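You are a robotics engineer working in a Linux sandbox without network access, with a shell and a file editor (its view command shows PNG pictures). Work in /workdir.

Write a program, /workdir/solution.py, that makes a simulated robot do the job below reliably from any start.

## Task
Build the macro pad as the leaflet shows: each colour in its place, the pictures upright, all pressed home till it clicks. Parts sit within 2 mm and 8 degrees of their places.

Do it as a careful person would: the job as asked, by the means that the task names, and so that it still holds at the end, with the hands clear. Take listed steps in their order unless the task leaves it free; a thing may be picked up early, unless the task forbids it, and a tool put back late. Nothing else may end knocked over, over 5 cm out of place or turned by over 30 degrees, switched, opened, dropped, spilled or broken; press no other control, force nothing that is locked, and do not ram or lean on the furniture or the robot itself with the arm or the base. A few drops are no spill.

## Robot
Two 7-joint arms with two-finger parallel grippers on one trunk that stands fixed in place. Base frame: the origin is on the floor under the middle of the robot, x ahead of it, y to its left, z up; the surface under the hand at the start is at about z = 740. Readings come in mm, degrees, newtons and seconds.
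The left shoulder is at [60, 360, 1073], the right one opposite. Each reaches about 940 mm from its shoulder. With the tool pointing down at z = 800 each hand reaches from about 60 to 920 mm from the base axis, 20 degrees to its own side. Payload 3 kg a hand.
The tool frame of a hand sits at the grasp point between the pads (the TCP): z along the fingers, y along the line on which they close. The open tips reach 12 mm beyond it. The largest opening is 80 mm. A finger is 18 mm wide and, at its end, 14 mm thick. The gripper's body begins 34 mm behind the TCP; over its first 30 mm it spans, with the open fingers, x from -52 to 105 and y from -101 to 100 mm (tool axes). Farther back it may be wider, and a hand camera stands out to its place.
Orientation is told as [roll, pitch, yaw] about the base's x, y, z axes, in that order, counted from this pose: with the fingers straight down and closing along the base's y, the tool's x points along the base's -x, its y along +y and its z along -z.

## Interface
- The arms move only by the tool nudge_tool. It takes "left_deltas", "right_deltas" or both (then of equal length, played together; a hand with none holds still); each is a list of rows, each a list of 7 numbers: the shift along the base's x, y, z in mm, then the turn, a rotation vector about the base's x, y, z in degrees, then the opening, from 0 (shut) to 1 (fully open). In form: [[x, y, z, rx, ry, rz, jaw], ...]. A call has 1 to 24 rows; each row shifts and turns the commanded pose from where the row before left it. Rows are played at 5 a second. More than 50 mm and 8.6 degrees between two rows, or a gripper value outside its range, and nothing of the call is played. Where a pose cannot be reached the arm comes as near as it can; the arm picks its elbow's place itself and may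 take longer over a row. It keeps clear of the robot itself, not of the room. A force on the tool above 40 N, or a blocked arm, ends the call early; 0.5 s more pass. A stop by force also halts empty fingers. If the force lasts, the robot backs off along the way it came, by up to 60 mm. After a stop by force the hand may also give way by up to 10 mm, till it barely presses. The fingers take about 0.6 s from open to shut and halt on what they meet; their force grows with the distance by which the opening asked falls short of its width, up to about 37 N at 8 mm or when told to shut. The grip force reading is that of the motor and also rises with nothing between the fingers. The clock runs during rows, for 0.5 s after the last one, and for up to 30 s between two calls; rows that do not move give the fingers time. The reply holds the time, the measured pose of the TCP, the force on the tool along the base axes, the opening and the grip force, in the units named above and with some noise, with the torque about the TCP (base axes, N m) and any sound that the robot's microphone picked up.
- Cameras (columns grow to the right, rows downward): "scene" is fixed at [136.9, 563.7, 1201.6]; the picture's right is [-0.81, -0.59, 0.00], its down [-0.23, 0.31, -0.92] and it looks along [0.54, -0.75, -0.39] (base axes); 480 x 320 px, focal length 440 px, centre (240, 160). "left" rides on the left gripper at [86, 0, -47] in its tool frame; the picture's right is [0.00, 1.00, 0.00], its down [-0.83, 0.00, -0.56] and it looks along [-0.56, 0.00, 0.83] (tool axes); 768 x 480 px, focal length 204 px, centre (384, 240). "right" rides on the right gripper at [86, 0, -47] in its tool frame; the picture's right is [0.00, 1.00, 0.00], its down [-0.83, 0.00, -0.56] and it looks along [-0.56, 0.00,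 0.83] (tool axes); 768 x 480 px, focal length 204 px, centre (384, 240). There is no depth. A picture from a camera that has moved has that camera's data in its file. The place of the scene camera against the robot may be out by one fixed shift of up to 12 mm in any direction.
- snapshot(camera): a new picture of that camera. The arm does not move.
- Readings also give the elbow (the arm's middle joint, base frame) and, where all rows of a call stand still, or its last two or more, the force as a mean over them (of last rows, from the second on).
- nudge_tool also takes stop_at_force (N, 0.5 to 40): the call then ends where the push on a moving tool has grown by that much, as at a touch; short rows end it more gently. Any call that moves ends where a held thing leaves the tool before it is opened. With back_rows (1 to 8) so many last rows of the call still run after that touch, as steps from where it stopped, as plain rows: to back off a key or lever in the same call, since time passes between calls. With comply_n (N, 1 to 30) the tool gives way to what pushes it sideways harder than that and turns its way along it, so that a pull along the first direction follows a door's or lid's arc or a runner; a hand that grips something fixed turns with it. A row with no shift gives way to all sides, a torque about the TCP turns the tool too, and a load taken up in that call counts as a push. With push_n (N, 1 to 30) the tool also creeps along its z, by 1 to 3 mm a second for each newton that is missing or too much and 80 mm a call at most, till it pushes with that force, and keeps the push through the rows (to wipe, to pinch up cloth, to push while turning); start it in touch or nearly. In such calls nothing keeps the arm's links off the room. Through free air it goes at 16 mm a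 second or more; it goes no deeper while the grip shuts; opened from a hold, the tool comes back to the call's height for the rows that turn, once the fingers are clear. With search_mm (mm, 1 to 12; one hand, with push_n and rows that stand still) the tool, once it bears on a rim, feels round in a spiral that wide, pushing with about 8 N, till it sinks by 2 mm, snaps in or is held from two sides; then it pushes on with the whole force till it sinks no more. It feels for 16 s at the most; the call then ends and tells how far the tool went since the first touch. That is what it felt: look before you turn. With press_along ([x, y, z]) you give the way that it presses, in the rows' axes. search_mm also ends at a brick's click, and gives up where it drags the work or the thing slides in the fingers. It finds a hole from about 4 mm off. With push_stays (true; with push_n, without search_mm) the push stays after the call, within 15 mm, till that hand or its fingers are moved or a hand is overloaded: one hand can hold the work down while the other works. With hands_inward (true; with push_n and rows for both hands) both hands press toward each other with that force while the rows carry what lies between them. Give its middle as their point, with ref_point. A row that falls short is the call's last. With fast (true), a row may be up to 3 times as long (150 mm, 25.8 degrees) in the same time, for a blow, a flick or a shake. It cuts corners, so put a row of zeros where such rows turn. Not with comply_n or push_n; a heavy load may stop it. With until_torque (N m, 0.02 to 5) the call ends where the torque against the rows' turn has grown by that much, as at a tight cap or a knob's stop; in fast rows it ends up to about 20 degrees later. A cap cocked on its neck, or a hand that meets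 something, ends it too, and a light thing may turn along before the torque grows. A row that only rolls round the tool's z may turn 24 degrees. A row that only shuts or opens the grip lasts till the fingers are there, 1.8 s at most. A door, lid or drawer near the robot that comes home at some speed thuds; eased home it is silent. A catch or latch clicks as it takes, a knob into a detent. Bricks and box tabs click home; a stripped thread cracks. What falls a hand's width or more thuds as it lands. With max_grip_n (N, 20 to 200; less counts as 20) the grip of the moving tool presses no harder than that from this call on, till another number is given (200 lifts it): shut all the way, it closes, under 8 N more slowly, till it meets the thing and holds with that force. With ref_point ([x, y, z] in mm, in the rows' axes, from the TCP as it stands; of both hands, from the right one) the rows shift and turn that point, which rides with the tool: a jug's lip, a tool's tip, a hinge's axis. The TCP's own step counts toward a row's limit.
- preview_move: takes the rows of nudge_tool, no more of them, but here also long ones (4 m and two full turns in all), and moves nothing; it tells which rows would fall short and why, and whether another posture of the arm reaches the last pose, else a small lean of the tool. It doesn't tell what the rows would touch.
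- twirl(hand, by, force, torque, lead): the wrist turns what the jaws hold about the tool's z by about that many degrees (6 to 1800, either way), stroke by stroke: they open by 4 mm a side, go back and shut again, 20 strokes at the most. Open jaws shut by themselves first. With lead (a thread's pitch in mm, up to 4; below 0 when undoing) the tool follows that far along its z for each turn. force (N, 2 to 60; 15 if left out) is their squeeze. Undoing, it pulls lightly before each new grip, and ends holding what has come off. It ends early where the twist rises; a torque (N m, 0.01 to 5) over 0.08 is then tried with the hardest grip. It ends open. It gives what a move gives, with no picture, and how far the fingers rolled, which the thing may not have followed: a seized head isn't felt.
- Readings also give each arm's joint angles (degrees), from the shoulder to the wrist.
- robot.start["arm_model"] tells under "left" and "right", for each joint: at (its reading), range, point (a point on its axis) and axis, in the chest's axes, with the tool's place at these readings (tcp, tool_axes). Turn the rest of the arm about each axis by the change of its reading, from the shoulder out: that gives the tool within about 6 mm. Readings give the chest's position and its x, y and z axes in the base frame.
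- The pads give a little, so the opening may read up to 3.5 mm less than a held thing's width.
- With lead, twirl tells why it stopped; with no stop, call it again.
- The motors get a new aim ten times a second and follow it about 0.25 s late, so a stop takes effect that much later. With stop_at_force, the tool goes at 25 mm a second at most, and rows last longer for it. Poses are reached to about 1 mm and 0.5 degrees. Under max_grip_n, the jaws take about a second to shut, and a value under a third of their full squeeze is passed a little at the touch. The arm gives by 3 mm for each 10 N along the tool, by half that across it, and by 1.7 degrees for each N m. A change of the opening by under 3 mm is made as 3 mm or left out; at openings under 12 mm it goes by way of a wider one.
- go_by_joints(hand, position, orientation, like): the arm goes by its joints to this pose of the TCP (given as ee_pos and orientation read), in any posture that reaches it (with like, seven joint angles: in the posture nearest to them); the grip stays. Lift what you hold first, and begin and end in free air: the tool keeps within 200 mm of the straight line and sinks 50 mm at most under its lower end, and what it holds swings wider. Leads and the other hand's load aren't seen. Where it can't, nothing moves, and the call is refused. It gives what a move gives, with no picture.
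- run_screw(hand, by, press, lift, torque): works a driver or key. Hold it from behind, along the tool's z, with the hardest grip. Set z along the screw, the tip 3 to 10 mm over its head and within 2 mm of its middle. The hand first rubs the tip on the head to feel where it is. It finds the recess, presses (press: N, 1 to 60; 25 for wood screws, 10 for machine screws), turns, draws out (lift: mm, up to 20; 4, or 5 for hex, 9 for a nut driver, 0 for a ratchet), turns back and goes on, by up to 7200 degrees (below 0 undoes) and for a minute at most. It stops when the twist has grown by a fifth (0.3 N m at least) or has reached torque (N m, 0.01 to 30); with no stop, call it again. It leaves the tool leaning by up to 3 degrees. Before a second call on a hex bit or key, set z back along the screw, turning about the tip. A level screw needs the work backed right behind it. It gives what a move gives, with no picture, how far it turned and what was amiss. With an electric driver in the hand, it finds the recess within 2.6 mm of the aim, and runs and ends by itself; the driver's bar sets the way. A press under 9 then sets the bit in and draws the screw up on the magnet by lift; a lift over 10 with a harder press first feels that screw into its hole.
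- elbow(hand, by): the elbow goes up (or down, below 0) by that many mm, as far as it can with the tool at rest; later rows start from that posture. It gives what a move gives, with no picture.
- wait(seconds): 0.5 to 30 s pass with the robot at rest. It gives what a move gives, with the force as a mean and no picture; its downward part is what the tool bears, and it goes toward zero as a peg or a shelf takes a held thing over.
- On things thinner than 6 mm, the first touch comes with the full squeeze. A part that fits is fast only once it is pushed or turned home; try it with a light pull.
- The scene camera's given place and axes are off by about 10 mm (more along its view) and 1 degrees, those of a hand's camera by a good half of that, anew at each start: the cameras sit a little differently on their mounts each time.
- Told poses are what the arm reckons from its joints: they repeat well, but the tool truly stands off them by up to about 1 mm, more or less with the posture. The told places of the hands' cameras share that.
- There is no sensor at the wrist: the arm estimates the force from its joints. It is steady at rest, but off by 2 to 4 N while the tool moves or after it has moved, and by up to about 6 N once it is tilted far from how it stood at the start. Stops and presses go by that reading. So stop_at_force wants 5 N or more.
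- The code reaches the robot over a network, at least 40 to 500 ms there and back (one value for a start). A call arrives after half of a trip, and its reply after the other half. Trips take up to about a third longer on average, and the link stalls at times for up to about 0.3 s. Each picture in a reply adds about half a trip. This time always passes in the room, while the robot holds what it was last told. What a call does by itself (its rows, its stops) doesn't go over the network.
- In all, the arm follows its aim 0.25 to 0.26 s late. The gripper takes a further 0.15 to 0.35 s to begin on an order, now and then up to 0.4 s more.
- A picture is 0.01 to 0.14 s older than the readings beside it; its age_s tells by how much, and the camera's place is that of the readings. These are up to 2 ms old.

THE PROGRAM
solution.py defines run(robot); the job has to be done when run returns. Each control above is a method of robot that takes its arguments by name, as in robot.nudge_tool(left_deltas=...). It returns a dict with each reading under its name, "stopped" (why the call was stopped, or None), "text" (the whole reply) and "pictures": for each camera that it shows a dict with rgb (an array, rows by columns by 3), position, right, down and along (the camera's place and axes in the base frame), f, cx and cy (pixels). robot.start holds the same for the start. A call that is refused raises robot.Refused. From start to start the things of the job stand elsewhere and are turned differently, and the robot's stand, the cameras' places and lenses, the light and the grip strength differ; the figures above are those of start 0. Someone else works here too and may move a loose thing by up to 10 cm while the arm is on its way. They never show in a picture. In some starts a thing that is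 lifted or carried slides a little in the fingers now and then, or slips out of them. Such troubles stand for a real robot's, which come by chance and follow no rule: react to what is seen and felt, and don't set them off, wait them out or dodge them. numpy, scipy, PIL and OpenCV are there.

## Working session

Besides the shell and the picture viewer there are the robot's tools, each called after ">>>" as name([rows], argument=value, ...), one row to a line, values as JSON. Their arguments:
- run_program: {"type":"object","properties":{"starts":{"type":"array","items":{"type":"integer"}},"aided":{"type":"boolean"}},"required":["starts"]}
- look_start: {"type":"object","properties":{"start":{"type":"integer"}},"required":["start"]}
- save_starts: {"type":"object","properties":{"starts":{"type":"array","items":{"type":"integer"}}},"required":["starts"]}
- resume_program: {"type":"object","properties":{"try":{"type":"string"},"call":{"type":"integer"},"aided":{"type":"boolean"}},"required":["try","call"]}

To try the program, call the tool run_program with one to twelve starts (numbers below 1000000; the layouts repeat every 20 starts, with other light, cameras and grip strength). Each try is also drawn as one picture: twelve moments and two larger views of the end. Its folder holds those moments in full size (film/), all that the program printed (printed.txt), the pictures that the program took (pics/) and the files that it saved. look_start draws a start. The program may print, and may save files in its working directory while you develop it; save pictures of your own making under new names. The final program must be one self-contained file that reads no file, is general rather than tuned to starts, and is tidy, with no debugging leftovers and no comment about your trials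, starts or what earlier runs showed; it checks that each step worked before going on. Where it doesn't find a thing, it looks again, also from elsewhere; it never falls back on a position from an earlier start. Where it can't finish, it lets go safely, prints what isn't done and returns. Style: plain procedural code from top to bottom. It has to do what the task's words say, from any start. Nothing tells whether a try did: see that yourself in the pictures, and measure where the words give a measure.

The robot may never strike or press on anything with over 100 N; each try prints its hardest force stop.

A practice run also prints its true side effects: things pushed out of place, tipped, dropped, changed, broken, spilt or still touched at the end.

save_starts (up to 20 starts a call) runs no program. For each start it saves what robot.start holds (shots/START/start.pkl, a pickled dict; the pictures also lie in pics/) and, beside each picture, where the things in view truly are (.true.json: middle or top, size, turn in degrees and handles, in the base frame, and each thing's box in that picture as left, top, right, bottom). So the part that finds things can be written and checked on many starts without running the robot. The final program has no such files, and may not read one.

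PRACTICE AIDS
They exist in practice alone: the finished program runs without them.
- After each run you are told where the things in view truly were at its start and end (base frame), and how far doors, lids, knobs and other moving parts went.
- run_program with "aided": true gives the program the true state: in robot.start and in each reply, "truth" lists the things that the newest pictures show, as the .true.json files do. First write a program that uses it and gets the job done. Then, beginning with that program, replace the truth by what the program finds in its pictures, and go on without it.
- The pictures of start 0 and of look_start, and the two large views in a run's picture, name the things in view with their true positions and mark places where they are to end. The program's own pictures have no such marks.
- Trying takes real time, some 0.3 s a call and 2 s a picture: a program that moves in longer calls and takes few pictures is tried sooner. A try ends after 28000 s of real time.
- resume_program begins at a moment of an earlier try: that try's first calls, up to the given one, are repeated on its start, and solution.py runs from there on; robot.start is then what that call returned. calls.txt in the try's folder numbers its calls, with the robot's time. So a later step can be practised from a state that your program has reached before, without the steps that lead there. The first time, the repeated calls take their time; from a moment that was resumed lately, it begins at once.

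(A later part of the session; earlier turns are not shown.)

View /workdir/runs/020_start47/film.png

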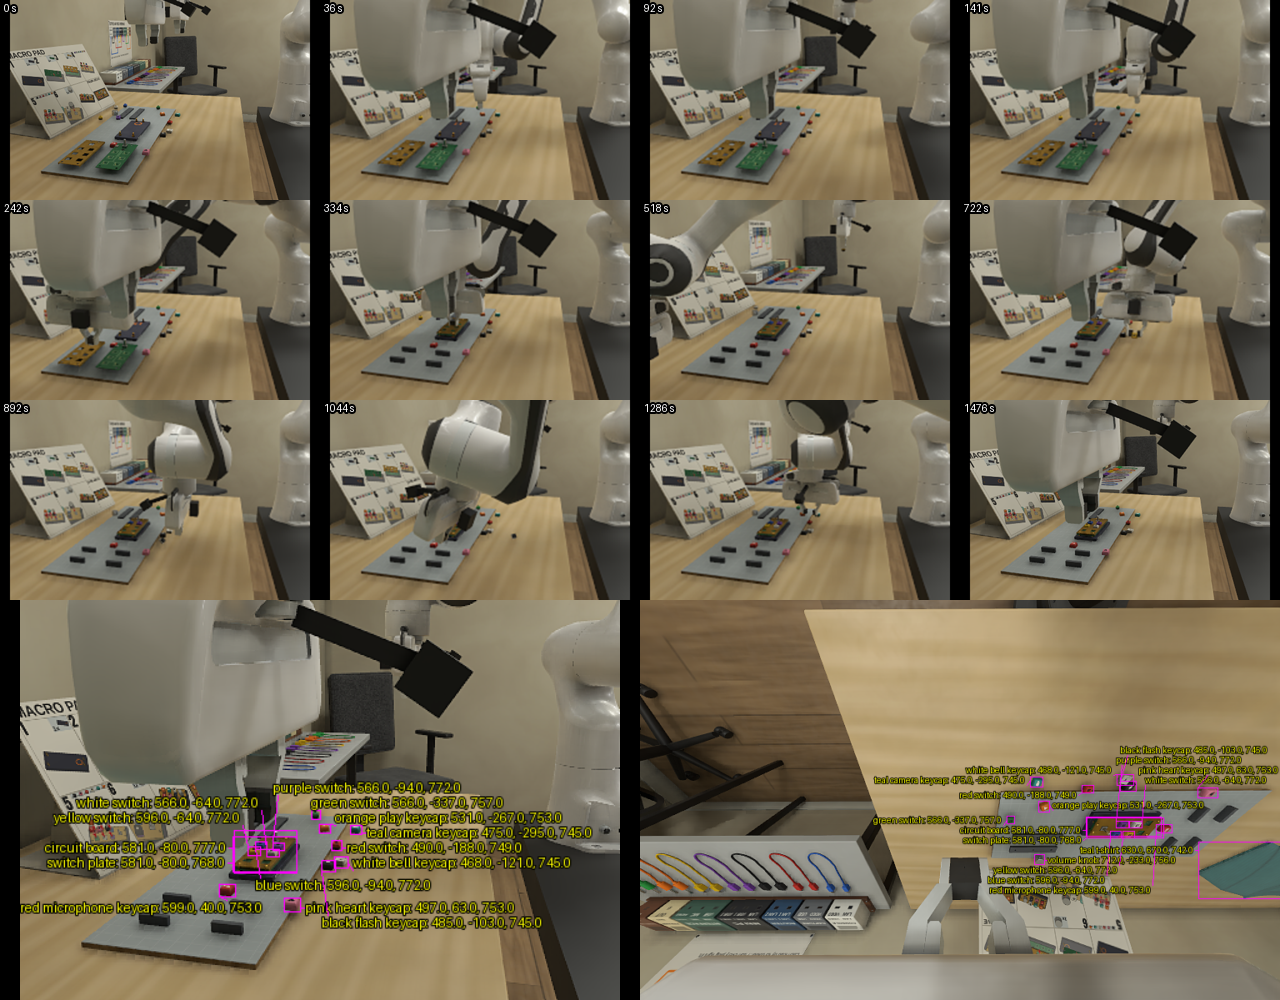

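```bash
cd /workdir && wc -l src/*.py dev.py && cat src/a_head.py src/b_models.py
```

```text
  127 src/a_head.py
  158 src/b_models.py
  295 src/c_fit.py
  165 src/d_hand.py
  217 src/e_look.py
  153 src/f_plan.py
  196 src/g_work.py
  104 dev.py
 1415 total
"""Builds the macro pad: board, plate, switches, keycaps and knob, each pressed home.

The hand cameras are first calibrated on the ring printed on the pad's base. Things are then located
by fitting small solid models to pairs of pictures. Each part goes through one loop: look at it, then
press it home if it sits on its place, carry it there if it can be taken squarely, or else turn it
over on a free patch of the table.

Lengths are in mm, angles in degrees and forces in N. Poses are 4 x 4 matrices in the robot's base frame.
"""
from functools import lru_cache
from itertools import product
from types import SimpleNamespace

import cv2
import numpy as np
from numpy.linalg import inv, lstsq, norm
from scipy.ndimage import gaussian_filter, maximum_filter
from scipy.optimize import least_squares, linear_sum_assignment
from scipy.spatial.transform import Rotation

# The leaflet's plan in the pad's frame (x toward the knob, y to the top of the pictures): place, switch,
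# keycap and picture. This order leaves the most room for the fingers between the keys.
PLAN = [((14, 15), 'blue', 'white', 'bell'), ((14, -15), 'purple', 'black', 'flash'),
        ((-16, 15), 'yellow', 'teal', 'camera'), ((-16, -15), 'white', 'pink', 'heart'),
        ((-46, 15), 'red', 'orange', 'play'), ((-46, -15), 'green', 'red', 'microphone')]
KNOB_AT = (46, 0)
POSTS = [(-64, 21), (-64, -21), (65, 12), (65, -12)]
TABLE = 740

# Colours as multiples of the grey of the mat that the kit lies on.
PALETTE = {
    'red': (1.03, .4, .36), 'yellow': (1.26, 1.01, .34), 'blue': (.37, .52, .87), 'green': (.45, .8, .49),
    'white': (1.25, 1.2, 1.14), 'purple': (.69, .47, .86), 'orange': (1.25, .67, .29), 'teal': (.32, .75, .73),
    'pink': (1.12, .68, .8), 'black': (.33, .33, .33), 'steel': (1.55, 1.52, 1.54), 'brass': (1.4, 1.07, .42),
    'slate': (.5, .49, .57), 'laminate': (.37, .67, .47), 'grey': (1, 1, 1), 'dim': (.55, .55, .55),
    'wood': (1.34, 1.13, .86), 'paper': (1.2, 1.15, 1.1),
}
SYMBOLS = {
    'play': [(-2.9, 4.4), (-2.9, -4.4), (4.4, 0)],
    'camera': [(-5.1, 2.3), (-5.1, -2.3), (-4.5, -2.9), (1.3, -2.9), (1.9, -2.3), (1.9, -.5), (5.3, -3),
               (5.3, 3), (1.9, .5), (1.9, 2.3), (1.3, 2.9), (-4.5, 2.9)],
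    'bell': [(0, 4.6), (-1.8, 3.8), (-2.6, 1.6), (-4.5, -2.6), (-.6, -2.6), (-1.1, -3.7), (0, -4.7),
             (1.1, -3.7), (.6, -2.6), (4.5, -2.6), (2.6, 1.6), (1.8, 3.8)],
    'microphone': [(0, 5.1), (-1.4, 4.5), (-2, 3.1), (-2, .1), (-.7, -1.6), (-.7, -3.9), (-3.1, -3.9),
                   (-3.1, -5.4), (3.1, -5.4), (3.1, -3.9), (.7, -3.9), (.7, -1.6), (2, .1), (2, 3.1), (1.4, 4.5)],
    'heart': [(0, 2.9), (-1.2, 4), (-3, 4.1), (-4.6, 2.7), (-4.5, .6), (0, -4.7), (4.5, .6), (4.6, 2.7),
              (3, 4.1), (1.2, 4)],
    'flash': [(1.9, 5.68), (-4.03, -.9), (-.66, -.87), (-1.9, -5.68), (4.03, 1.17), (.66, 1.13)],
}

# Per kind of part. rests: tilts at which it lies still. spins: turns about its axis at which it can be
# gripped. same: turns that leave it unchanged. width, waist: size and height of the gripped faces.
# depths: how far the finger tips may pass the waist. top: height of the face that is pressed.
# proud: how far it stands above its place before it clicks; the board only rests on the posts.
KINDS = {
    'board': SimpleNamespace(rests=(0,), spins=(0, 180), same=(0,), width=58, waist=-.8,
                             depths=(2.3, 1.5), top=0, proud=0),
    'plate': SimpleNamespace(rests=(0,), spins=(0, 180), same=(0,), width=58, waist=-2,
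                             depths=(3.3, 2.3, 1), top=0, proud=1.3),
    'switch': SimpleNamespace(rests=(0, 31, 74, 98, 124, 140), spins=range(0, 360, 90), same=range(0, 360, 90),
                              width=15, waist=1.5, depths=(4, 2.3, 1, 0), top=9, proud=1.3),
    'cap': SimpleNamespace(rests=(0, 92, 112, 180), spins=range(0, 360, 90), same=(0,), width=18, waist=-2.5,
                           depths=(4, 2.5, 1, 0), top=5.5, proud=1.2),
    'knob': SimpleNamespace(rests=(0, 85, 180), spins=range(0, 360, 30), same=range(0, 360, 30), width=22,
                            waist=2, depths=(4, 2.5, 1, 0), top=8.5, proud=1.2),
}
FLAT = ('mat', 'base', 'board', 'plate')
LEVELS = TABLE + np.array([0, 8, 15, 23, 31, 38])

SIDE = {'left': 1, 'right': -1}
DOWN = np.diag([-1., 1, -1, 1])
TIP = 12
CRUISE = TABLE + 92
rng = np.random.default_rng(0)


# ---------------------------------------------------------------- geometry

def shift(x=0, y=0, z=0):
    pose = np.eye(4)
    pose[:3, 3] = x, y, z
    return pose


def turn(roll=0, pitch=0, yaw=0):
    pose = np.eye(4)
    pose[:3, :3] = Rotation.from_euler('xyz', [roll, pitch, yaw], degrees=True).as_matrix()
    return pose


def nudged(poses, steps):
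    """The poses, each shifted by steps[:3] and turned about its origin by the rotation vector steps[3:]."""
    out = np.broadcast_to(poses, steps.shape[:-1] + (4, 4)).copy()
    turns = Rotation.from_rotvec(steps[..., 3:].reshape(-1, 3), degrees=True).as_matrix()
    out[..., :3, :3] = turns.reshape(steps.shape[:-1] + (3, 3)) @ out[..., :3, :3]
    out[..., :3, 3] += steps[..., :3]
    return out


def apply(pose, points):
    return np.asarray(points, float) @ pose[:3, :3].T + pose[:3, 3]


def unit(vectors):
    return vectors / np.maximum(norm(vectors, axis=-1, keepdims=True), 1e-9)


def lattice(*axes):
    return np.array(list(product(*axes)), float)


def tilt_of(poses):
    return np.degrees(np.arccos(np.clip(poses[..., 2, 2], -1, 1)))


def heading_of(pose):
    return np.degrees(np.arctan2(-pose[0, 1], pose[1, 1]))


def distance(a, b):
    return norm(a[:3, 3] - b[:3, 3])


def angle(a, b):
    return np.degrees(np.arccos(np.clip(((a[:3, :3] * b[:3, :3]).sum() - 1) / 2, -1, 1)))


# ---------------------------------------------------------------- models of the things

def polygon(radius, sides=4, at=(0, 0), stretch=(0, 0)):
    a = (np.arange(sides) + .5) * 2 * np.pi / sides
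    ring = np.c_[np.cos(a), np.sin(a)]
    return ring * radius / np.cos(np.pi / sides) + np.sign(ring) * stretch + at


def solid(profile, sides=4, at=(0, 0), stretch=(0, 0)):
    """A stack of polygons; the profile lists (radius, height, colour of the band that follows)."""
    return SimpleNamespace(profile=profile, sides=sides, at=at, stretch=stretch)


def slab(length, width, low, high, colour, at=(0, 0), sides=4):
    r = min(length, width) / 2
    return solid([(0, low, colour), (r, low, colour), (r, high, colour), (0, high, None)],
                 sides, at, (length / 2 - r, width / 2 - r))


def drawing(kind, symbol=None):
    """Solids and printed outlines of a thing. Flat things have their origin on top, parts in the middle."""
    keys = [key[0] for key in PLAN]
    post_holes = [(polygon(2.7, 12, at), 0, 'dim') for at in POSTS]
    if kind == 'mat':
        strips = [slab(122, 22, 0, 7, 'dim', (178, y)) for y in (22, 68)]
        rails = [slab(8, 40, 0, 13, 'dim', at) for at in product((-225, -165), (-52, 46))]
        return [slab(570, 220, -8, 0, 'grey')] + strips + rails, []
    if kind == 'base':
        body = solid([(0, -12, 'slate'), (35, -12, 'slate'), (35, -1.2, 'slate'), (33.8, 0, 'slate'), (0, 0, None)],
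                     stretch=(41, 0))
        posts = [slab(d, d, 0, z, 'brass', at, 6) for at in POSTS for d, z in ((8.6, 4), (4.4, 12))]
        return [body] + posts, [(polygon(13.2, 24, KNOB_AT), 0, 'orange'), (polygon(9.9, 24, KNOB_AT), 0, 'slate')]
    if kind == 'board':
        encoder = [slab(12, 12, 0, 6.5, 'steel', KNOB_AT), slab(6, 6, 6.5, 24.4, 'steel', KNOB_AT, 10)]
        prints = [(polygon(r, 4, at), 0, ink) for at in keys for r, ink in ((7.3, 'white'), (6.7, 'laminate'))]
        return [slab(140, 58, -1.6, 0, 'laminate')] + encoder, prints + post_holes
    if kind == 'plate':
        holes = [(polygon(7.05, 4, at), 0, 'dim') for at in keys + [KNOB_AT]]
        return [slab(140, 58, -1.5, 0, 'brass')], holes + post_holes
    if kind == 'switch':
        housing = solid([(0, -6, 'black'), (6, -6, 'black'), (6.95, -3.6, 'black'), (6.95, -1.1, 'body'),
                         (7.7, -1.1, 'body'), (7.25, 3.2, 'body'), (5.7, 5.5, 'body'), (3.3, 5.5, 'black'),
                         (0, 5.5, None)])
        pin = solid([(0, -9, 'black'), (1, -9, 'black'), (1.9, -8, 'black'), (1.9, -6, None)], 10)
        return [housing, pin, slab(4, 1.2, 5.5, 9, 'body'), slab(1.2, 4, 5.5, 9, 'body')], []
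    if kind == 'cap':
        shell = solid([(0, 0, 'body'), (2.3, 0, 'body'), (2.3, -3.5, 'body'), (8, -3.5, 'body'), (8, -5.5, 'body'),
                       (8.9, -5.5, 'body'), (8.8, .9, 'body'), (7, 5.5, 'body'), (0, 5.5, None)])
        return [shell], [(SYMBOLS[symbol], 5.5, 'black' if symbol in ('heart', 'bell') else 'white')]
    return [solid([(0, 0, 'black'), (3.2, 0, 'black'), (3.2, -8.5, 'body'), (10.7, -8.5, 'knurl'),
                   (10.7, 4.6, 'body'), (11, 4.6, 'body'), (10.6, 8.5, 'body'), (0, 8.5, None)], 24)], []


def rings_of(body):
    return [np.c_[polygon(r, body.sides, body.at, body.stretch), np.full(body.sides, z)] for r, z, _ in body.profile]


def inside(solids, points):
    hit = np.zeros(points.shape[:-1], bool)
    for body in solids:
        outline = np.array([band[:2] for band in body.profile], float)
        outline = np.vstack([(0, outline[0, 1]), outline, (0, outline[-1, 1])])
        low = outline[:, 1].min() - .2
        section = np.zeros((int(np.ptp(outline[:, 1]) * 10) + 6, int(outline[:, 0].max() * 10) + 4), np.uint8)
        cv2.fillPoly(section, [np.round((outline - (0, low)) * 10).astype(np.int32)], 1)
        x, y = (np.abs(points[..., i] - body.at[i]) - body.stretch[i] for i in (0, 1))
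        radius = np.maximum(x, y) if body.sides == 4 else np.hypot(x, y)
        hit |= section[np.clip((points[..., 2] - low) * 10 + .5, 0, section.shape[0] - 1).astype(int),
                       np.clip(radius * 10 + .5, 0, section.shape[1] - 1).astype(int)] > 0
    return hit


def faces_and_edges(solids, prints):
    faces, edges = [], []
    for body in solids:
        rings, below = rings_of(body), None
        for a, b, (_, _, colour) in zip(rings, rings[1:], body.profile):
            a2, b2 = np.roll(a, -1, 0), np.roll(b, -1, 0)
            normal = unit(np.cross(b2 - a, b - a2))
            for k in range(body.sides):
                faces.append((a[k], a2[k], b[k], b2[k], normal[k], colour))
                edges.append((a[k], b[k], normal[k], normal[k - 1], .3 * (colour == 'knurl')))
                if below:
                    edges.append((a[k], a2[k], normal[k], below[0][k], colour != below[1]))
            below = normal, colour
    up = np.array([0, 0, 1.])
    for outline, z, _ in prints:
        ring = np.c_[outline, np.full(len(outline), z)]
        edges += [(a, b, up, up, 1) for a, b in zip(ring, np.roll(ring, -1, 0))]
    return faces, [edge for edge in edges if edge[4] or edge[2] @ edge[3] < .999]


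def direction_bin(d):
    rise = np.arctan2(d[..., 2], np.hypot(d[..., 0], d[..., 1])) / np.pi + .5
    heading = np.arctan2(d[..., 1], d[..., 0]) / (2 * np.pi) + .5
    return np.minimum(rise * 18, 17).astype(int) * 24 + np.minimum(heading * 24, 23).astype(int)


@lru_cache(None)
def model(kind, symbol=None):
    """Points spread over a thing's faces and edges, with how much each shows from every direction."""
    solids, prints = drawing(kind, symbol)
    faces, edges = faces_and_edges(solids, prints)
    rise, heading = (lattice(np.arange(-85, 90, 10), np.arange(-172.5, 180, 15)) * np.pi / 180).T
    sights = np.c_[np.cos(rise) * np.cos(heading), np.cos(rise) * np.sin(heading), np.sin(rise)]
    areas = np.array([norm(np.cross(f[3] - f[0], f[2] - f[1])) / 2 for f in faces])
    lengths = np.array([norm(e[1] - e[0]) for e in edges])
    samples = []
    for i in range(1600):
        sizes = lengths if i % 2 else areas
        ends = np.cumsum(sizes)
        at = (i // 2 * .6180339887) % 1 * ends[-1]
        k = np.searchsorted(ends, at, 'right')
        u = (ends[k] - at) / sizes[k]
        if i % 2:
            a, b, n1, n2, marked = edges[k]
            facing = (sights @ n1 > 0) * 1 + (sights @ n2 > 0)
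            strength = np.choose(facing, [0, 1, max(marked, .5 * (n1 @ n2 < .95))])
            weight = 2.5 * ends[-1] * strength * norm(np.cross(sights, unit(b - a)), axis=1)
            samples.append((a + u * (b - a), unit(n1 + n2), unit(b - a), None, weight))
            continue
        a, a2, b, b2, normal, colour = faces[k]
        w1, w2 = norm(a2 - a), norm(b2 - b)
        v = u if abs(w1 - w2) < 1e-6 else (np.sqrt(w1 ** 2 + u * (w2 ** 2 - w1 ** 2)) - w1) / (w2 - w1)
        across = (i // 2 * .7548776662) % 1
        point = (1 - v) * (a + across * (a2 - a)) + v * (b + across * (b2 - b))
        weight = ends[-1] * np.maximum(sights @ normal, 0) * (kind not in FLAT)
        for outline, z, ink in prints:
            if abs(point[2] - z) < .01 and cv2.pointPolygonTest(np.float32(outline), tuple(point[:2]), False) > 0:
                colour, weight = ink, 3 * weight
        samples.append((point, normal, np.zeros(3), colour, weight))
    points, normals, tangents, colours, weights = zip(*samples)
    points, weights = np.float32(points), np.float32(weights).T.copy()
    for reach in (0, .4, .8, 1.5, 2.5, 4, 6, 8, 11):
        weights[inside(solids, np.float32(points + .15 * np.array(normals) + reach * sights[:, None]))] = 0
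    names = sorted(set(colours) - {None})
    corners = [np.vstack(rings_of(body)) for body in solids]
    return SimpleNamespace(points=points, tangents=np.float32(tangents), weights=weights, colours=names,
                           layers=np.array([8 + names.index(c) if c else -1 for c in colours]),
                           corners=np.unique(np.vstack(corners).round(3), axis=0),
                           boxes=[(shift(*(c.max(0) + c.min(0)) / 2), np.ptp(c, axis=0) / 2) for c in corners])


def new_thing(name, kind, colour=None, symbol=None, place=(0, 0, 0)):
    return SimpleNamespace(name=name, kind=kind, colour=colour, symbol=symbol, shape=model(kind, symbol),
                           place=shift(*place), pose=None, home=False, legible=symbol != 'flash')


def list_parts():
    """The parts in the leaflet's order, each with its place in the pad's frame."""
    parts = [new_thing('circuit board', 'board', place=(0, 0, 5.6)),
             new_thing('switch plate', 'plate', place=(0, 0, 10.8))]
    parts += [new_thing(f'{colour} switch', 'switch', colour, place=(*at, 12)) for at, colour, _, _ in PLAN]
    parts += [new_thing(f'{colour} {symbol} keycap', 'cap', colour, symbol, (*at, 22.5))
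              for at, _, colour, symbol in PLAN]
    return parts + [new_thing('volume knob', 'knob', 'steel', place=(*KNOB_AT, 25.5))]
```

```bash
cd /workdir && cat src/c_fit.py
```

```text
# ---------------------------------------------------------------- fitting models to pictures

def project(view, points):
    q = (np.asarray(points) - view.pose[:3, 3]) @ view.pose[:3, :3]
    return q[..., :2] / np.maximum(q[..., 2:], 1) * view.focal + view.centre


def colour_bin(rgb):
    r, g, b = np.moveaxis(np.log(np.maximum(rgb, 0) + .06), -1, 0)
    cell = np.stack([(r - g) / .04 + 32, (b - g) / .04 + 40, (r + g + b) / .36 + 22])
    return np.ravel_multi_index(cell.astype(int), (70, 64, 30), mode='clip')


def colour_density(bins):
    counts = np.bincount(bins.ravel(), minlength=70 * 64 * 30).reshape(70, 64, 30)
    return gaussian_filter(np.float32(counts / bins.size), .8, truncate=3).ravel()


@lru_cache(None)
def paint_density(colour):
    """How a paint can look, given changes of saturation, of light and the warm shade near the table."""
    n, paint = 60000, np.log(PALETTE[colour])
    logs = paint + (paint - paint.mean()) * rng.normal(0, .2, (n, 1)) + rng.normal(0, .25, (n, 1))
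    logs -= rng.exponential(1, (n, 1)) * (.19, .22, .27)
    return colour_density(colour_bin(np.exp(logs) + rng.normal(0, .01, (n, 3))))


def window(view, centre, radius):
    """The part of a view that shows a ball around centre, with its edges in eight directions."""
    uv = project(view, centre + radius * unit(lattice(*[(-1, 0, 1)] * 3)))
    size = np.array(view.image.shape[1::-1])
    u0, v0 = np.clip(uv.min(0), 0, size - 8).astype(int)
    u1, v1 = np.clip(uv.max(0), (u0 + 8, v0 + 8), size).astype(int)
    rgb = view.image[v0:v1, u0:u1]
    logs = cv2.GaussianBlur(np.log(rgb + .15), (0, 0), .5)
    du, dv = cv2.Scharr(logs, -1, 1, 0) / 32, cv2.Scharr(logs, -1, 0, 1) / 32
    edges, noise = [], .015 ** 2
    for a in np.arange(8) * np.pi / 8:
        across = ((dv * np.cos(a) - du * np.sin(a)) ** 2).mean(2)
        along = ((du * np.cos(a) + dv * np.sin(a)) ** 2).mean(2)
        edges.append(np.log((across + noise) / (1.5 * along + noise)).clip(0) / 2 - .25)
    lens = np.array([[view.focal, 0, view.centre[0] - u0 + 1], [0, view.focal, view.centre[1] - v0 + 1], [0, 0, 1]])
    bins = colour_bin(rgb)
    return SimpleNamespace(eye=view.pose[:3, 3], matrix=lens @ inv(view.pose)[:3], edges=edges, bins=bins,
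                           usual=colour_density(bins)[bins] + 2e-5,
                           scale=view.focal / max((centre - view.pose[:3, 3]) @ view.pose[:3, 2], 40))


def evidence(win, colour):
    """Per pixel, the log odds that it shows this paint. Steel mirrors anything, so nothing counts against it."""
    odds = np.log(.85 * paint_density(colour)[win.bins] / win.usual + .15)
    return np.float32(odds.clip(0, 1) if colour == 'steel' else odds.clip(None, 1.5))


def layers_for(thing, wins, blur):
    """Each window with its edge and colour evidence, blurred by so many mm and stacked into one image."""
    colours = [thing.colour if c in ('body', 'knurl') else c for c in thing.shape.colours]
    stacks = []
    for win in wins:
        layers = [np.float32(a) for a in win.edges] + [evidence(win, c) for c in colours]
        if blur:
            size = 2 * int(blur * win.scale * .7 + .5) + 1
            layers[:8] = [cv2.dilate(a, np.ones((size, size))) for a in layers[:8]]
            layers = [cv2.GaussianBlur(a, (0, 0), blur * win.scale) for a in layers]
        stacks.append((win, np.vstack([np.pad(a, 1) for a in layers])))
    return stacks


def merits(shape, stacks, seeds, poses, count):
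    """How well the pictures support each of poses[i], all near seeds[i], judged by count model points."""
    points, total = shape.points[:count], 0
    homogeneous = np.float32(np.c_[points, np.ones(count)].T)
    for win, stack in stacks:
        eye = np.float32(np.einsum('sji,sj->si', seeds[:, :3, :3], win.eye - seeds[:, :3, 3]))
        weight = shape.weights[direction_bin(eye[:, None] - points), np.arange(count)]
        camera = np.float32(win.matrix @ seeds)
        q, t = camera @ homogeneous, camera[:, :, :3] @ shape.tangents[:count].T
        slant = np.arctan2(t[:, 1] * q[:, 2] - q[:, 1] * t[:, 2], t[:, 0] * q[:, 2] - q[:, 0] * t[:, 2])
        layer = np.where(shape.layers[:count] < 0, np.round(slant * (8 / np.pi)) % 8, shape.layers[:count])
        q = np.float32(win.matrix @ poses) @ homogeneous
        depth, height = np.maximum(q[:, :, 2], 1), win.bins.shape[0] + 2
        u = q[:, :, 0] / depth
        v = np.clip(q[:, :, 1] / depth, 0, height - 1) + np.float32(layer * height)[:, None]
        found = cv2.remap(stack, u.reshape(-1, count), v.reshape(-1, count), cv2.INTER_LINEAR).reshape(u.shape)
        total = total + (found @ weight[:, :, None])[..., 0]
    sunk = TABLE - 1 - poses[..., 2, 3] - (poses[..., 2, :3] @ shape.corners.T).min(-1)
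    overturned = np.clip(.5 - poses[..., 2, 2], 0, None)
    return total * 2 / count / len(stacks) - 30 * sunk.clip(0) - 35 * overturned


def climb(shape, stacks, seeds, spread, rounds, tries, count=1600):
    """Improves all seeds at once by random search with a self-adapting spread; returns the best first."""
    cover = np.tile(np.diag(np.square(spread) + 1e-12), (len(seeds), 1, 1))
    share = np.log(tries // 4 + .5) - np.log(np.arange(1, tries // 4 + 1))
    share /= share.sum()
    for _ in range(rounds):
        steps = rng.normal(size=(len(seeds), tries // 2, 6)) @ np.linalg.cholesky(cover).transpose(0, 2, 1)
        steps = np.concatenate([steps, -steps], 1)
        order = np.argsort(-merits(shape, stacks, seeds, nudged(seeds[:, None], steps), count), 1)
        best = np.take_along_axis(steps, order[:, :tries // 4, None], 1)
        seeds = nudged(seeds, share @ best)
        cover = .4 * cover + .6 * np.einsum('k,ski,skj->sij', share, best, best)
    merit = merits(shape, stacks, seeds, seeds[:, None], count)[:, 0]
    order = np.argsort(-merit)
    return seeds[order], merit[order]


@lru_cache(None)
def attitudes(kind, resting):
    """Orientations to start from: those in which a part lies on a level surface, or all."""
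    period = {'switch': 90, 'cap': 360, 'knob': 1}[kind]
    if resting:
        return np.array([turn(yaw=heading) @ turn(pitch=tilt) @ turn(yaw=spin) for tilt in KINDS[kind].rests
                         for heading in range(0, 360 if tilt % 180 else period, 10)
                         for spin in range(0, period if tilt % 180 else 1, 90)])
    rings = [(tilt, round(20 * np.sin(np.radians(tilt)))) for tilt in range(18, 180, 18)]
    return np.array([turn(yaw=360 * k / n) @ turn(pitch=tilt) @ turn(yaw=spin)
                     for tilt, n in rings for k in range(n) for spin in range(0, period, 18)])


def leaders(poses, n):
    """The first n distinct poses of each band of tilt."""
    bands = {}
    for pose, band in zip(poses, np.digitize(tilt_of(poses), (15, 52, 86, 105, 132))):
        rivals = bands.setdefault(band, [])
        if len(rivals) < n and all(distance(pose, r) > 2 or angle(pose, r) > 14 for r in rivals):
            rivals.append(pose)
    return np.concatenate(list(bands.values()))


def blob_centres(wins, colour, near):
    """For each height over the table, where near that spot the colour shows most; and how strongly."""
    steps = np.arange(-16, 17)
    grid = lattice(TABLE + np.arange(60), near[0] + steps, near[1] + steps, [1])[:, (1, 2, 0, 3)].reshape(60, -1, 4)
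    total = 0
    for win in wins:
        blob = cv2.GaussianBlur(evidence(win, colour).clip(0), (0, 0), 5 * win.scale)
        q = grid @ win.matrix.T
        total = total + cv2.remap(blob, np.float32(q[..., :2] / q[..., 2:] - 1), None, cv2.INTER_LINEAR)
    return grid[np.arange(len(grid)), total.argmax(1), :3], total.max() / len(wins)


def fit_part(part, wins, near):
    """Pose and merit of a small part. A leaning pose must fit clearly better than the best resting one."""
    shape, found = part.shape, []
    centres, _ = blob_centres(wins, part.colour, near)
    coarse, medium, fine = (layers_for(part, wins, blur) for blur in (1, .4, 0))
    for resting in (True, False):
        seeds = attitudes(part.kind, resting)
        heights = np.add.outer(LEVELS - TABLE, -(seeds[:, 2, :3] @ shape.corners.T).min(1))
        seeds = np.tile(seeds, (len(LEVELS), 1, 1))
        seeds[:, :3, 3] = centres[np.int32(heights.ravel() + .5)]
        spread = np.array([1, 1, 1, 0, 0, 5] if resting else [1, 1, 1, 5, 5, 5])
        seeds, _ = climb(shape, coarse, seeds, spread, 0, 4, 160)
        seeds, _ = climb(shape, coarse, leaders(seeds, 24), spread * 1.5, 4, 16, 300)
        seeds, _ = climb(shape, medium, leaders(seeds, 5), spread * .8, 6, 24, 500)
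        seeds = leaders(seeds, 1)
        if part.kind == 'cap':
            seeds = np.concatenate([seeds @ turn(yaw=spin) for spin in (0, 90, 180, 270)])
        seeds, _ = climb(shape, fine, seeds, spread * .5, 5, 32, 800)
        seeds, merit = climb(shape, fine, seeds[:3], spread * .25, 10, 48)
        found.append((seeds[0], merit[0]))
    return found[int(found[1][1] > found[0][1] + 90)]


def fit_flat(thing, views, guesses):
    """Pose of a flat thing within some mm of one of the guesses, and the mean strength of its edges there."""
    radius = norm(thing.shape.corners, axis=1).max()
    wins = [window(view, guesses[0][:3, 3], 1.2 * radius) for view in views]
    spread = np.array([1, 1, 1, 0, 0, 75 / radius])
    seeds = np.concatenate([nudged(guess, rng.normal(size=(6, 6)) * spread * 1.5) for guess in guesses])
    for blur, keep in ((1.5, 12), (.6, 12), (0, 3)):
        stacks = layers_for(thing, wins, blur)
        seeds, merit = climb(thing.shape, stacks, seeds[:keep], spread * (blur + .25), 10, 24)
    evenly = [(win, np.ones_like(stack)) for win, stack in stacks]
    return seeds[0], merit[0] / max(merits(thing.shape, evenly, seeds[:1], seeds[:1, None], 1600)[0, 0], 1)


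def flash_vote(view, pose):
    """About 1 if the flash stands as in pose and -1 if on its head: its waist is a little off its middle."""
    x, y = np.meshgrid(np.arange(-56, 57) / 8, np.arange(-56, 57) / 8)
    outline = np.float32(SYMBOLS['flash'])
    depth = np.reshape([cv2.pointPolygonTest(outline, point, True) for point in zip(x.flat, y.flat)], x.shape)
    ink = gaussian_filter(np.clip(depth * 8 + .5, 0, 1), 2.4)
    even, odd = (ink + ink[::-1, ::-1]) / 2, (ink - ink[::-1, ::-1]) / 2
    dy, dx = np.gradient(even, 1 / 8)
    near = np.maximum(depth, depth[::-1, ::-1]) > -1.2
    plane = np.c_[x[near], y[near], np.ones(near.sum())]
    blurs = np.transpose([term[near] for term in (*np.gradient(dx), np.gradient(dy)[0], even * (1 - even))])
    terms = np.c_[even[near], odd[near], dx[near, None] * plane, dy[near, None] * plane, plane, blurs]
    grey, warp = view.image.mean(2), np.diag([1, 1, KINDS['cap'].top])
    for _ in range(8):
        uv = np.float32(project(view, apply(pose, plane @ warp.T)))
        fit, misfit = lstsq(terms, cv2.remap(grey, uv[None], None, cv2.INTER_CUBIC)[0], rcond=None)[:2]
        if fit[0] < .1:
            return 0
        warp[:2] -= fit[2:8].reshape(2, 3) / fit[0]
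    return np.clip(fit[1] / fit[0], -2, 2) if misfit[0] < len(terms) * (.1 * fit[0]) ** 2 else 0


# ---------------------------------------------------------------- views from above

def top_view(view, frame, half, step=1):
    """A view mapped onto the frame's x-y plane, with a weight that favours steep, unhidden sight."""
    x, y = np.meshgrid(*(np.arange(-h, h + step / 2, step) for h in half))
    points = apply(frame, np.dstack([x, y, 0 * x]))
    uv = np.float32(project(view, points))
    steep = unit(view.pose[:3, 3] - points)[..., 2] ** 8
    return (cv2.remap(view.image, uv, None, cv2.INTER_LINEAR, borderMode=cv2.BORDER_REPLICATE),
            np.float32(steep * (cv2.remap(view.free, uv, None, cv2.INTER_LINEAR) > .99)))


def mosaic(views, frame, half, step=1):
    layers = [top_view(view, frame, half, step) for view in views]
    total = sum(weight for _, weight in layers)
    image = sum(image * weight[..., None] for image, weight in layers) / (total[..., None] + 1e-12)
    image[total == 0] = np.median(image[total > 0], 0) if total.any() else 1
    return image


def sketch(kind, ground, step):
    """How a flat thing looks from above, with a margin of the ground it lies on."""
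    solids, prints = drawing(kind)
    half = np.ceil((np.abs(model(kind).corners[:, :2]).max(0) + 8) / step).astype(int)
    image = np.full((*(8 * half[::-1] + 4), 3), PALETTE[ground], np.float32)
    shapes = [(np.vstack(rings_of(body))[:, :2], body.profile[0][2]) for body in solids]
    for outline, colour in shapes + [(outline, ink) for outline, _, ink in prints]:
        corners = np.int32(np.round((np.array(outline) / step + half) * 4 + 1.5))
        cv2.fillConvexPoly(image, cv2.convexHull(corners), PALETTE[colour])
    return cv2.resize(image, None, fx=.25, fy=.25, interpolation=cv2.INTER_AREA)


def match_from_above(views, template, frame, half, step, headings):
    """The pose within the frame's plane at which the template fits best, and the correlation there."""
    image = np.log(mosaic(views, frame, (half, half), step) + .15)
    template, middle = np.log(template + .15), (len(image) - 1) / 2
    mix = np.float32(3 * np.eye(3) - 2 / 3)
    image, template = (cv2.GaussianBlur(a @ mix, (0, 0), .8) for a in (image, template))
    best = None, -1
    for heading in headings:
        turned = cv2.warpAffine(image, cv2.getRotationMatrix2D((middle, middle), float(heading), 1), image.shape[:2],
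                                borderMode=cv2.BORDER_REPLICATE)
        _, fit, _, corner = cv2.minMaxLoc(cv2.matchTemplate(turned, template, cv2.TM_CCOEFF_NORMED))
        if fit > best[1]:
            at = (corner + (np.array(template.shape[1::-1]) - 1) / 2 - middle) * step
            best = frame @ turn(yaw=heading) @ shift(*at), fit
    return best


def spot_flat(views, kind, around, half):
    """Rough pose of a flat thing that lies any way round near a point, and the correlation there."""
    step, ground = (4, 'wood') if kind == 'mat' else (2, 'grey')
    template = sketch(kind, ground, step)
    pose, _ = match_from_above(views, template, shift(*around), half, step, range(0, 360, 6))
    return match_from_above(views, sketch(kind, ground, step / 2), pose, (max(template.shape) / 2 + 8) * step,
                            step / 2, np.arange(-4, 4.1, .5))


def find_flat(thing, views, around, half):
    pose, _ = spot_flat(views, thing.kind, around, half)
    return fit_flat(thing, views, [pose, pose @ turn(yaw=180)])


def find_leaflet(views, mat):
    """Frame on the leaflet's lower edge, y pointing away from the robot: where wood gives way to paper."""
    best, strongest = None, -np.inf
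    for heading in range(-110, -69):
        frame = shift(mat[0, 3] + 215, mat[1, 3], TABLE) @ turn(yaw=heading)
        image = np.log(mosaic(views, frame, (400, 84), 2) + .1)
        warmth = image[..., 0] - image[..., 2]
        wood = np.percentile(warmth, 75)
        paper = np.clip((wood - warmth) / .25, 0, 1) * (warmth > wood - .6)
        rise = cv2.blur(paper[6:] - paper[:-6], (211, 3), borderType=cv2.BORDER_CONSTANT)
        row, column = np.unravel_index(rise.argmax(), rise.shape)
        if rise.max() > strongest:
            best, strongest = frame @ shift(2 * column - 400, 2 * row - 78), rise.max()
    return best if strongest > .3 else shift(mat[0, 3] + 170, mat[1, 3], TABLE) @ turn(yaw=-90)


def find_spots(views, mat, half=(400, 240)):
    """Small patches that differ from their surroundings in all four directions, with their contrast."""
    frame = mat @ shift(z=5)
    total, weights = 0, 1e-4
    for view in views:
        image, weight = top_view(view, frame, half, 2)
        image = cv2.GaussianBlur(np.log(image + .15), (0, 0), .6)
        contrast = np.min([np.median([norm(image - np.roll(image, way * n, axis), axis=2) for n in (10, 14, 18)], 0)
                           for way in (1, -1) for axis in (0, 1)], 0)
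        total, weights = total + weight * contrast.clip(0, .6), weights + weight
    contrast = gaussian_filter(total / weights, 2.2)[10:-10, 10:-10]
    rows, columns = np.nonzero((contrast == maximum_filter(contrast, 13)) & (contrast > .06))
    points = np.c_[2 * columns + 20 - half[0], 2 * rows + 20 - half[1], 0 * rows]
    return apply(frame, points), contrast[rows, columns]
```

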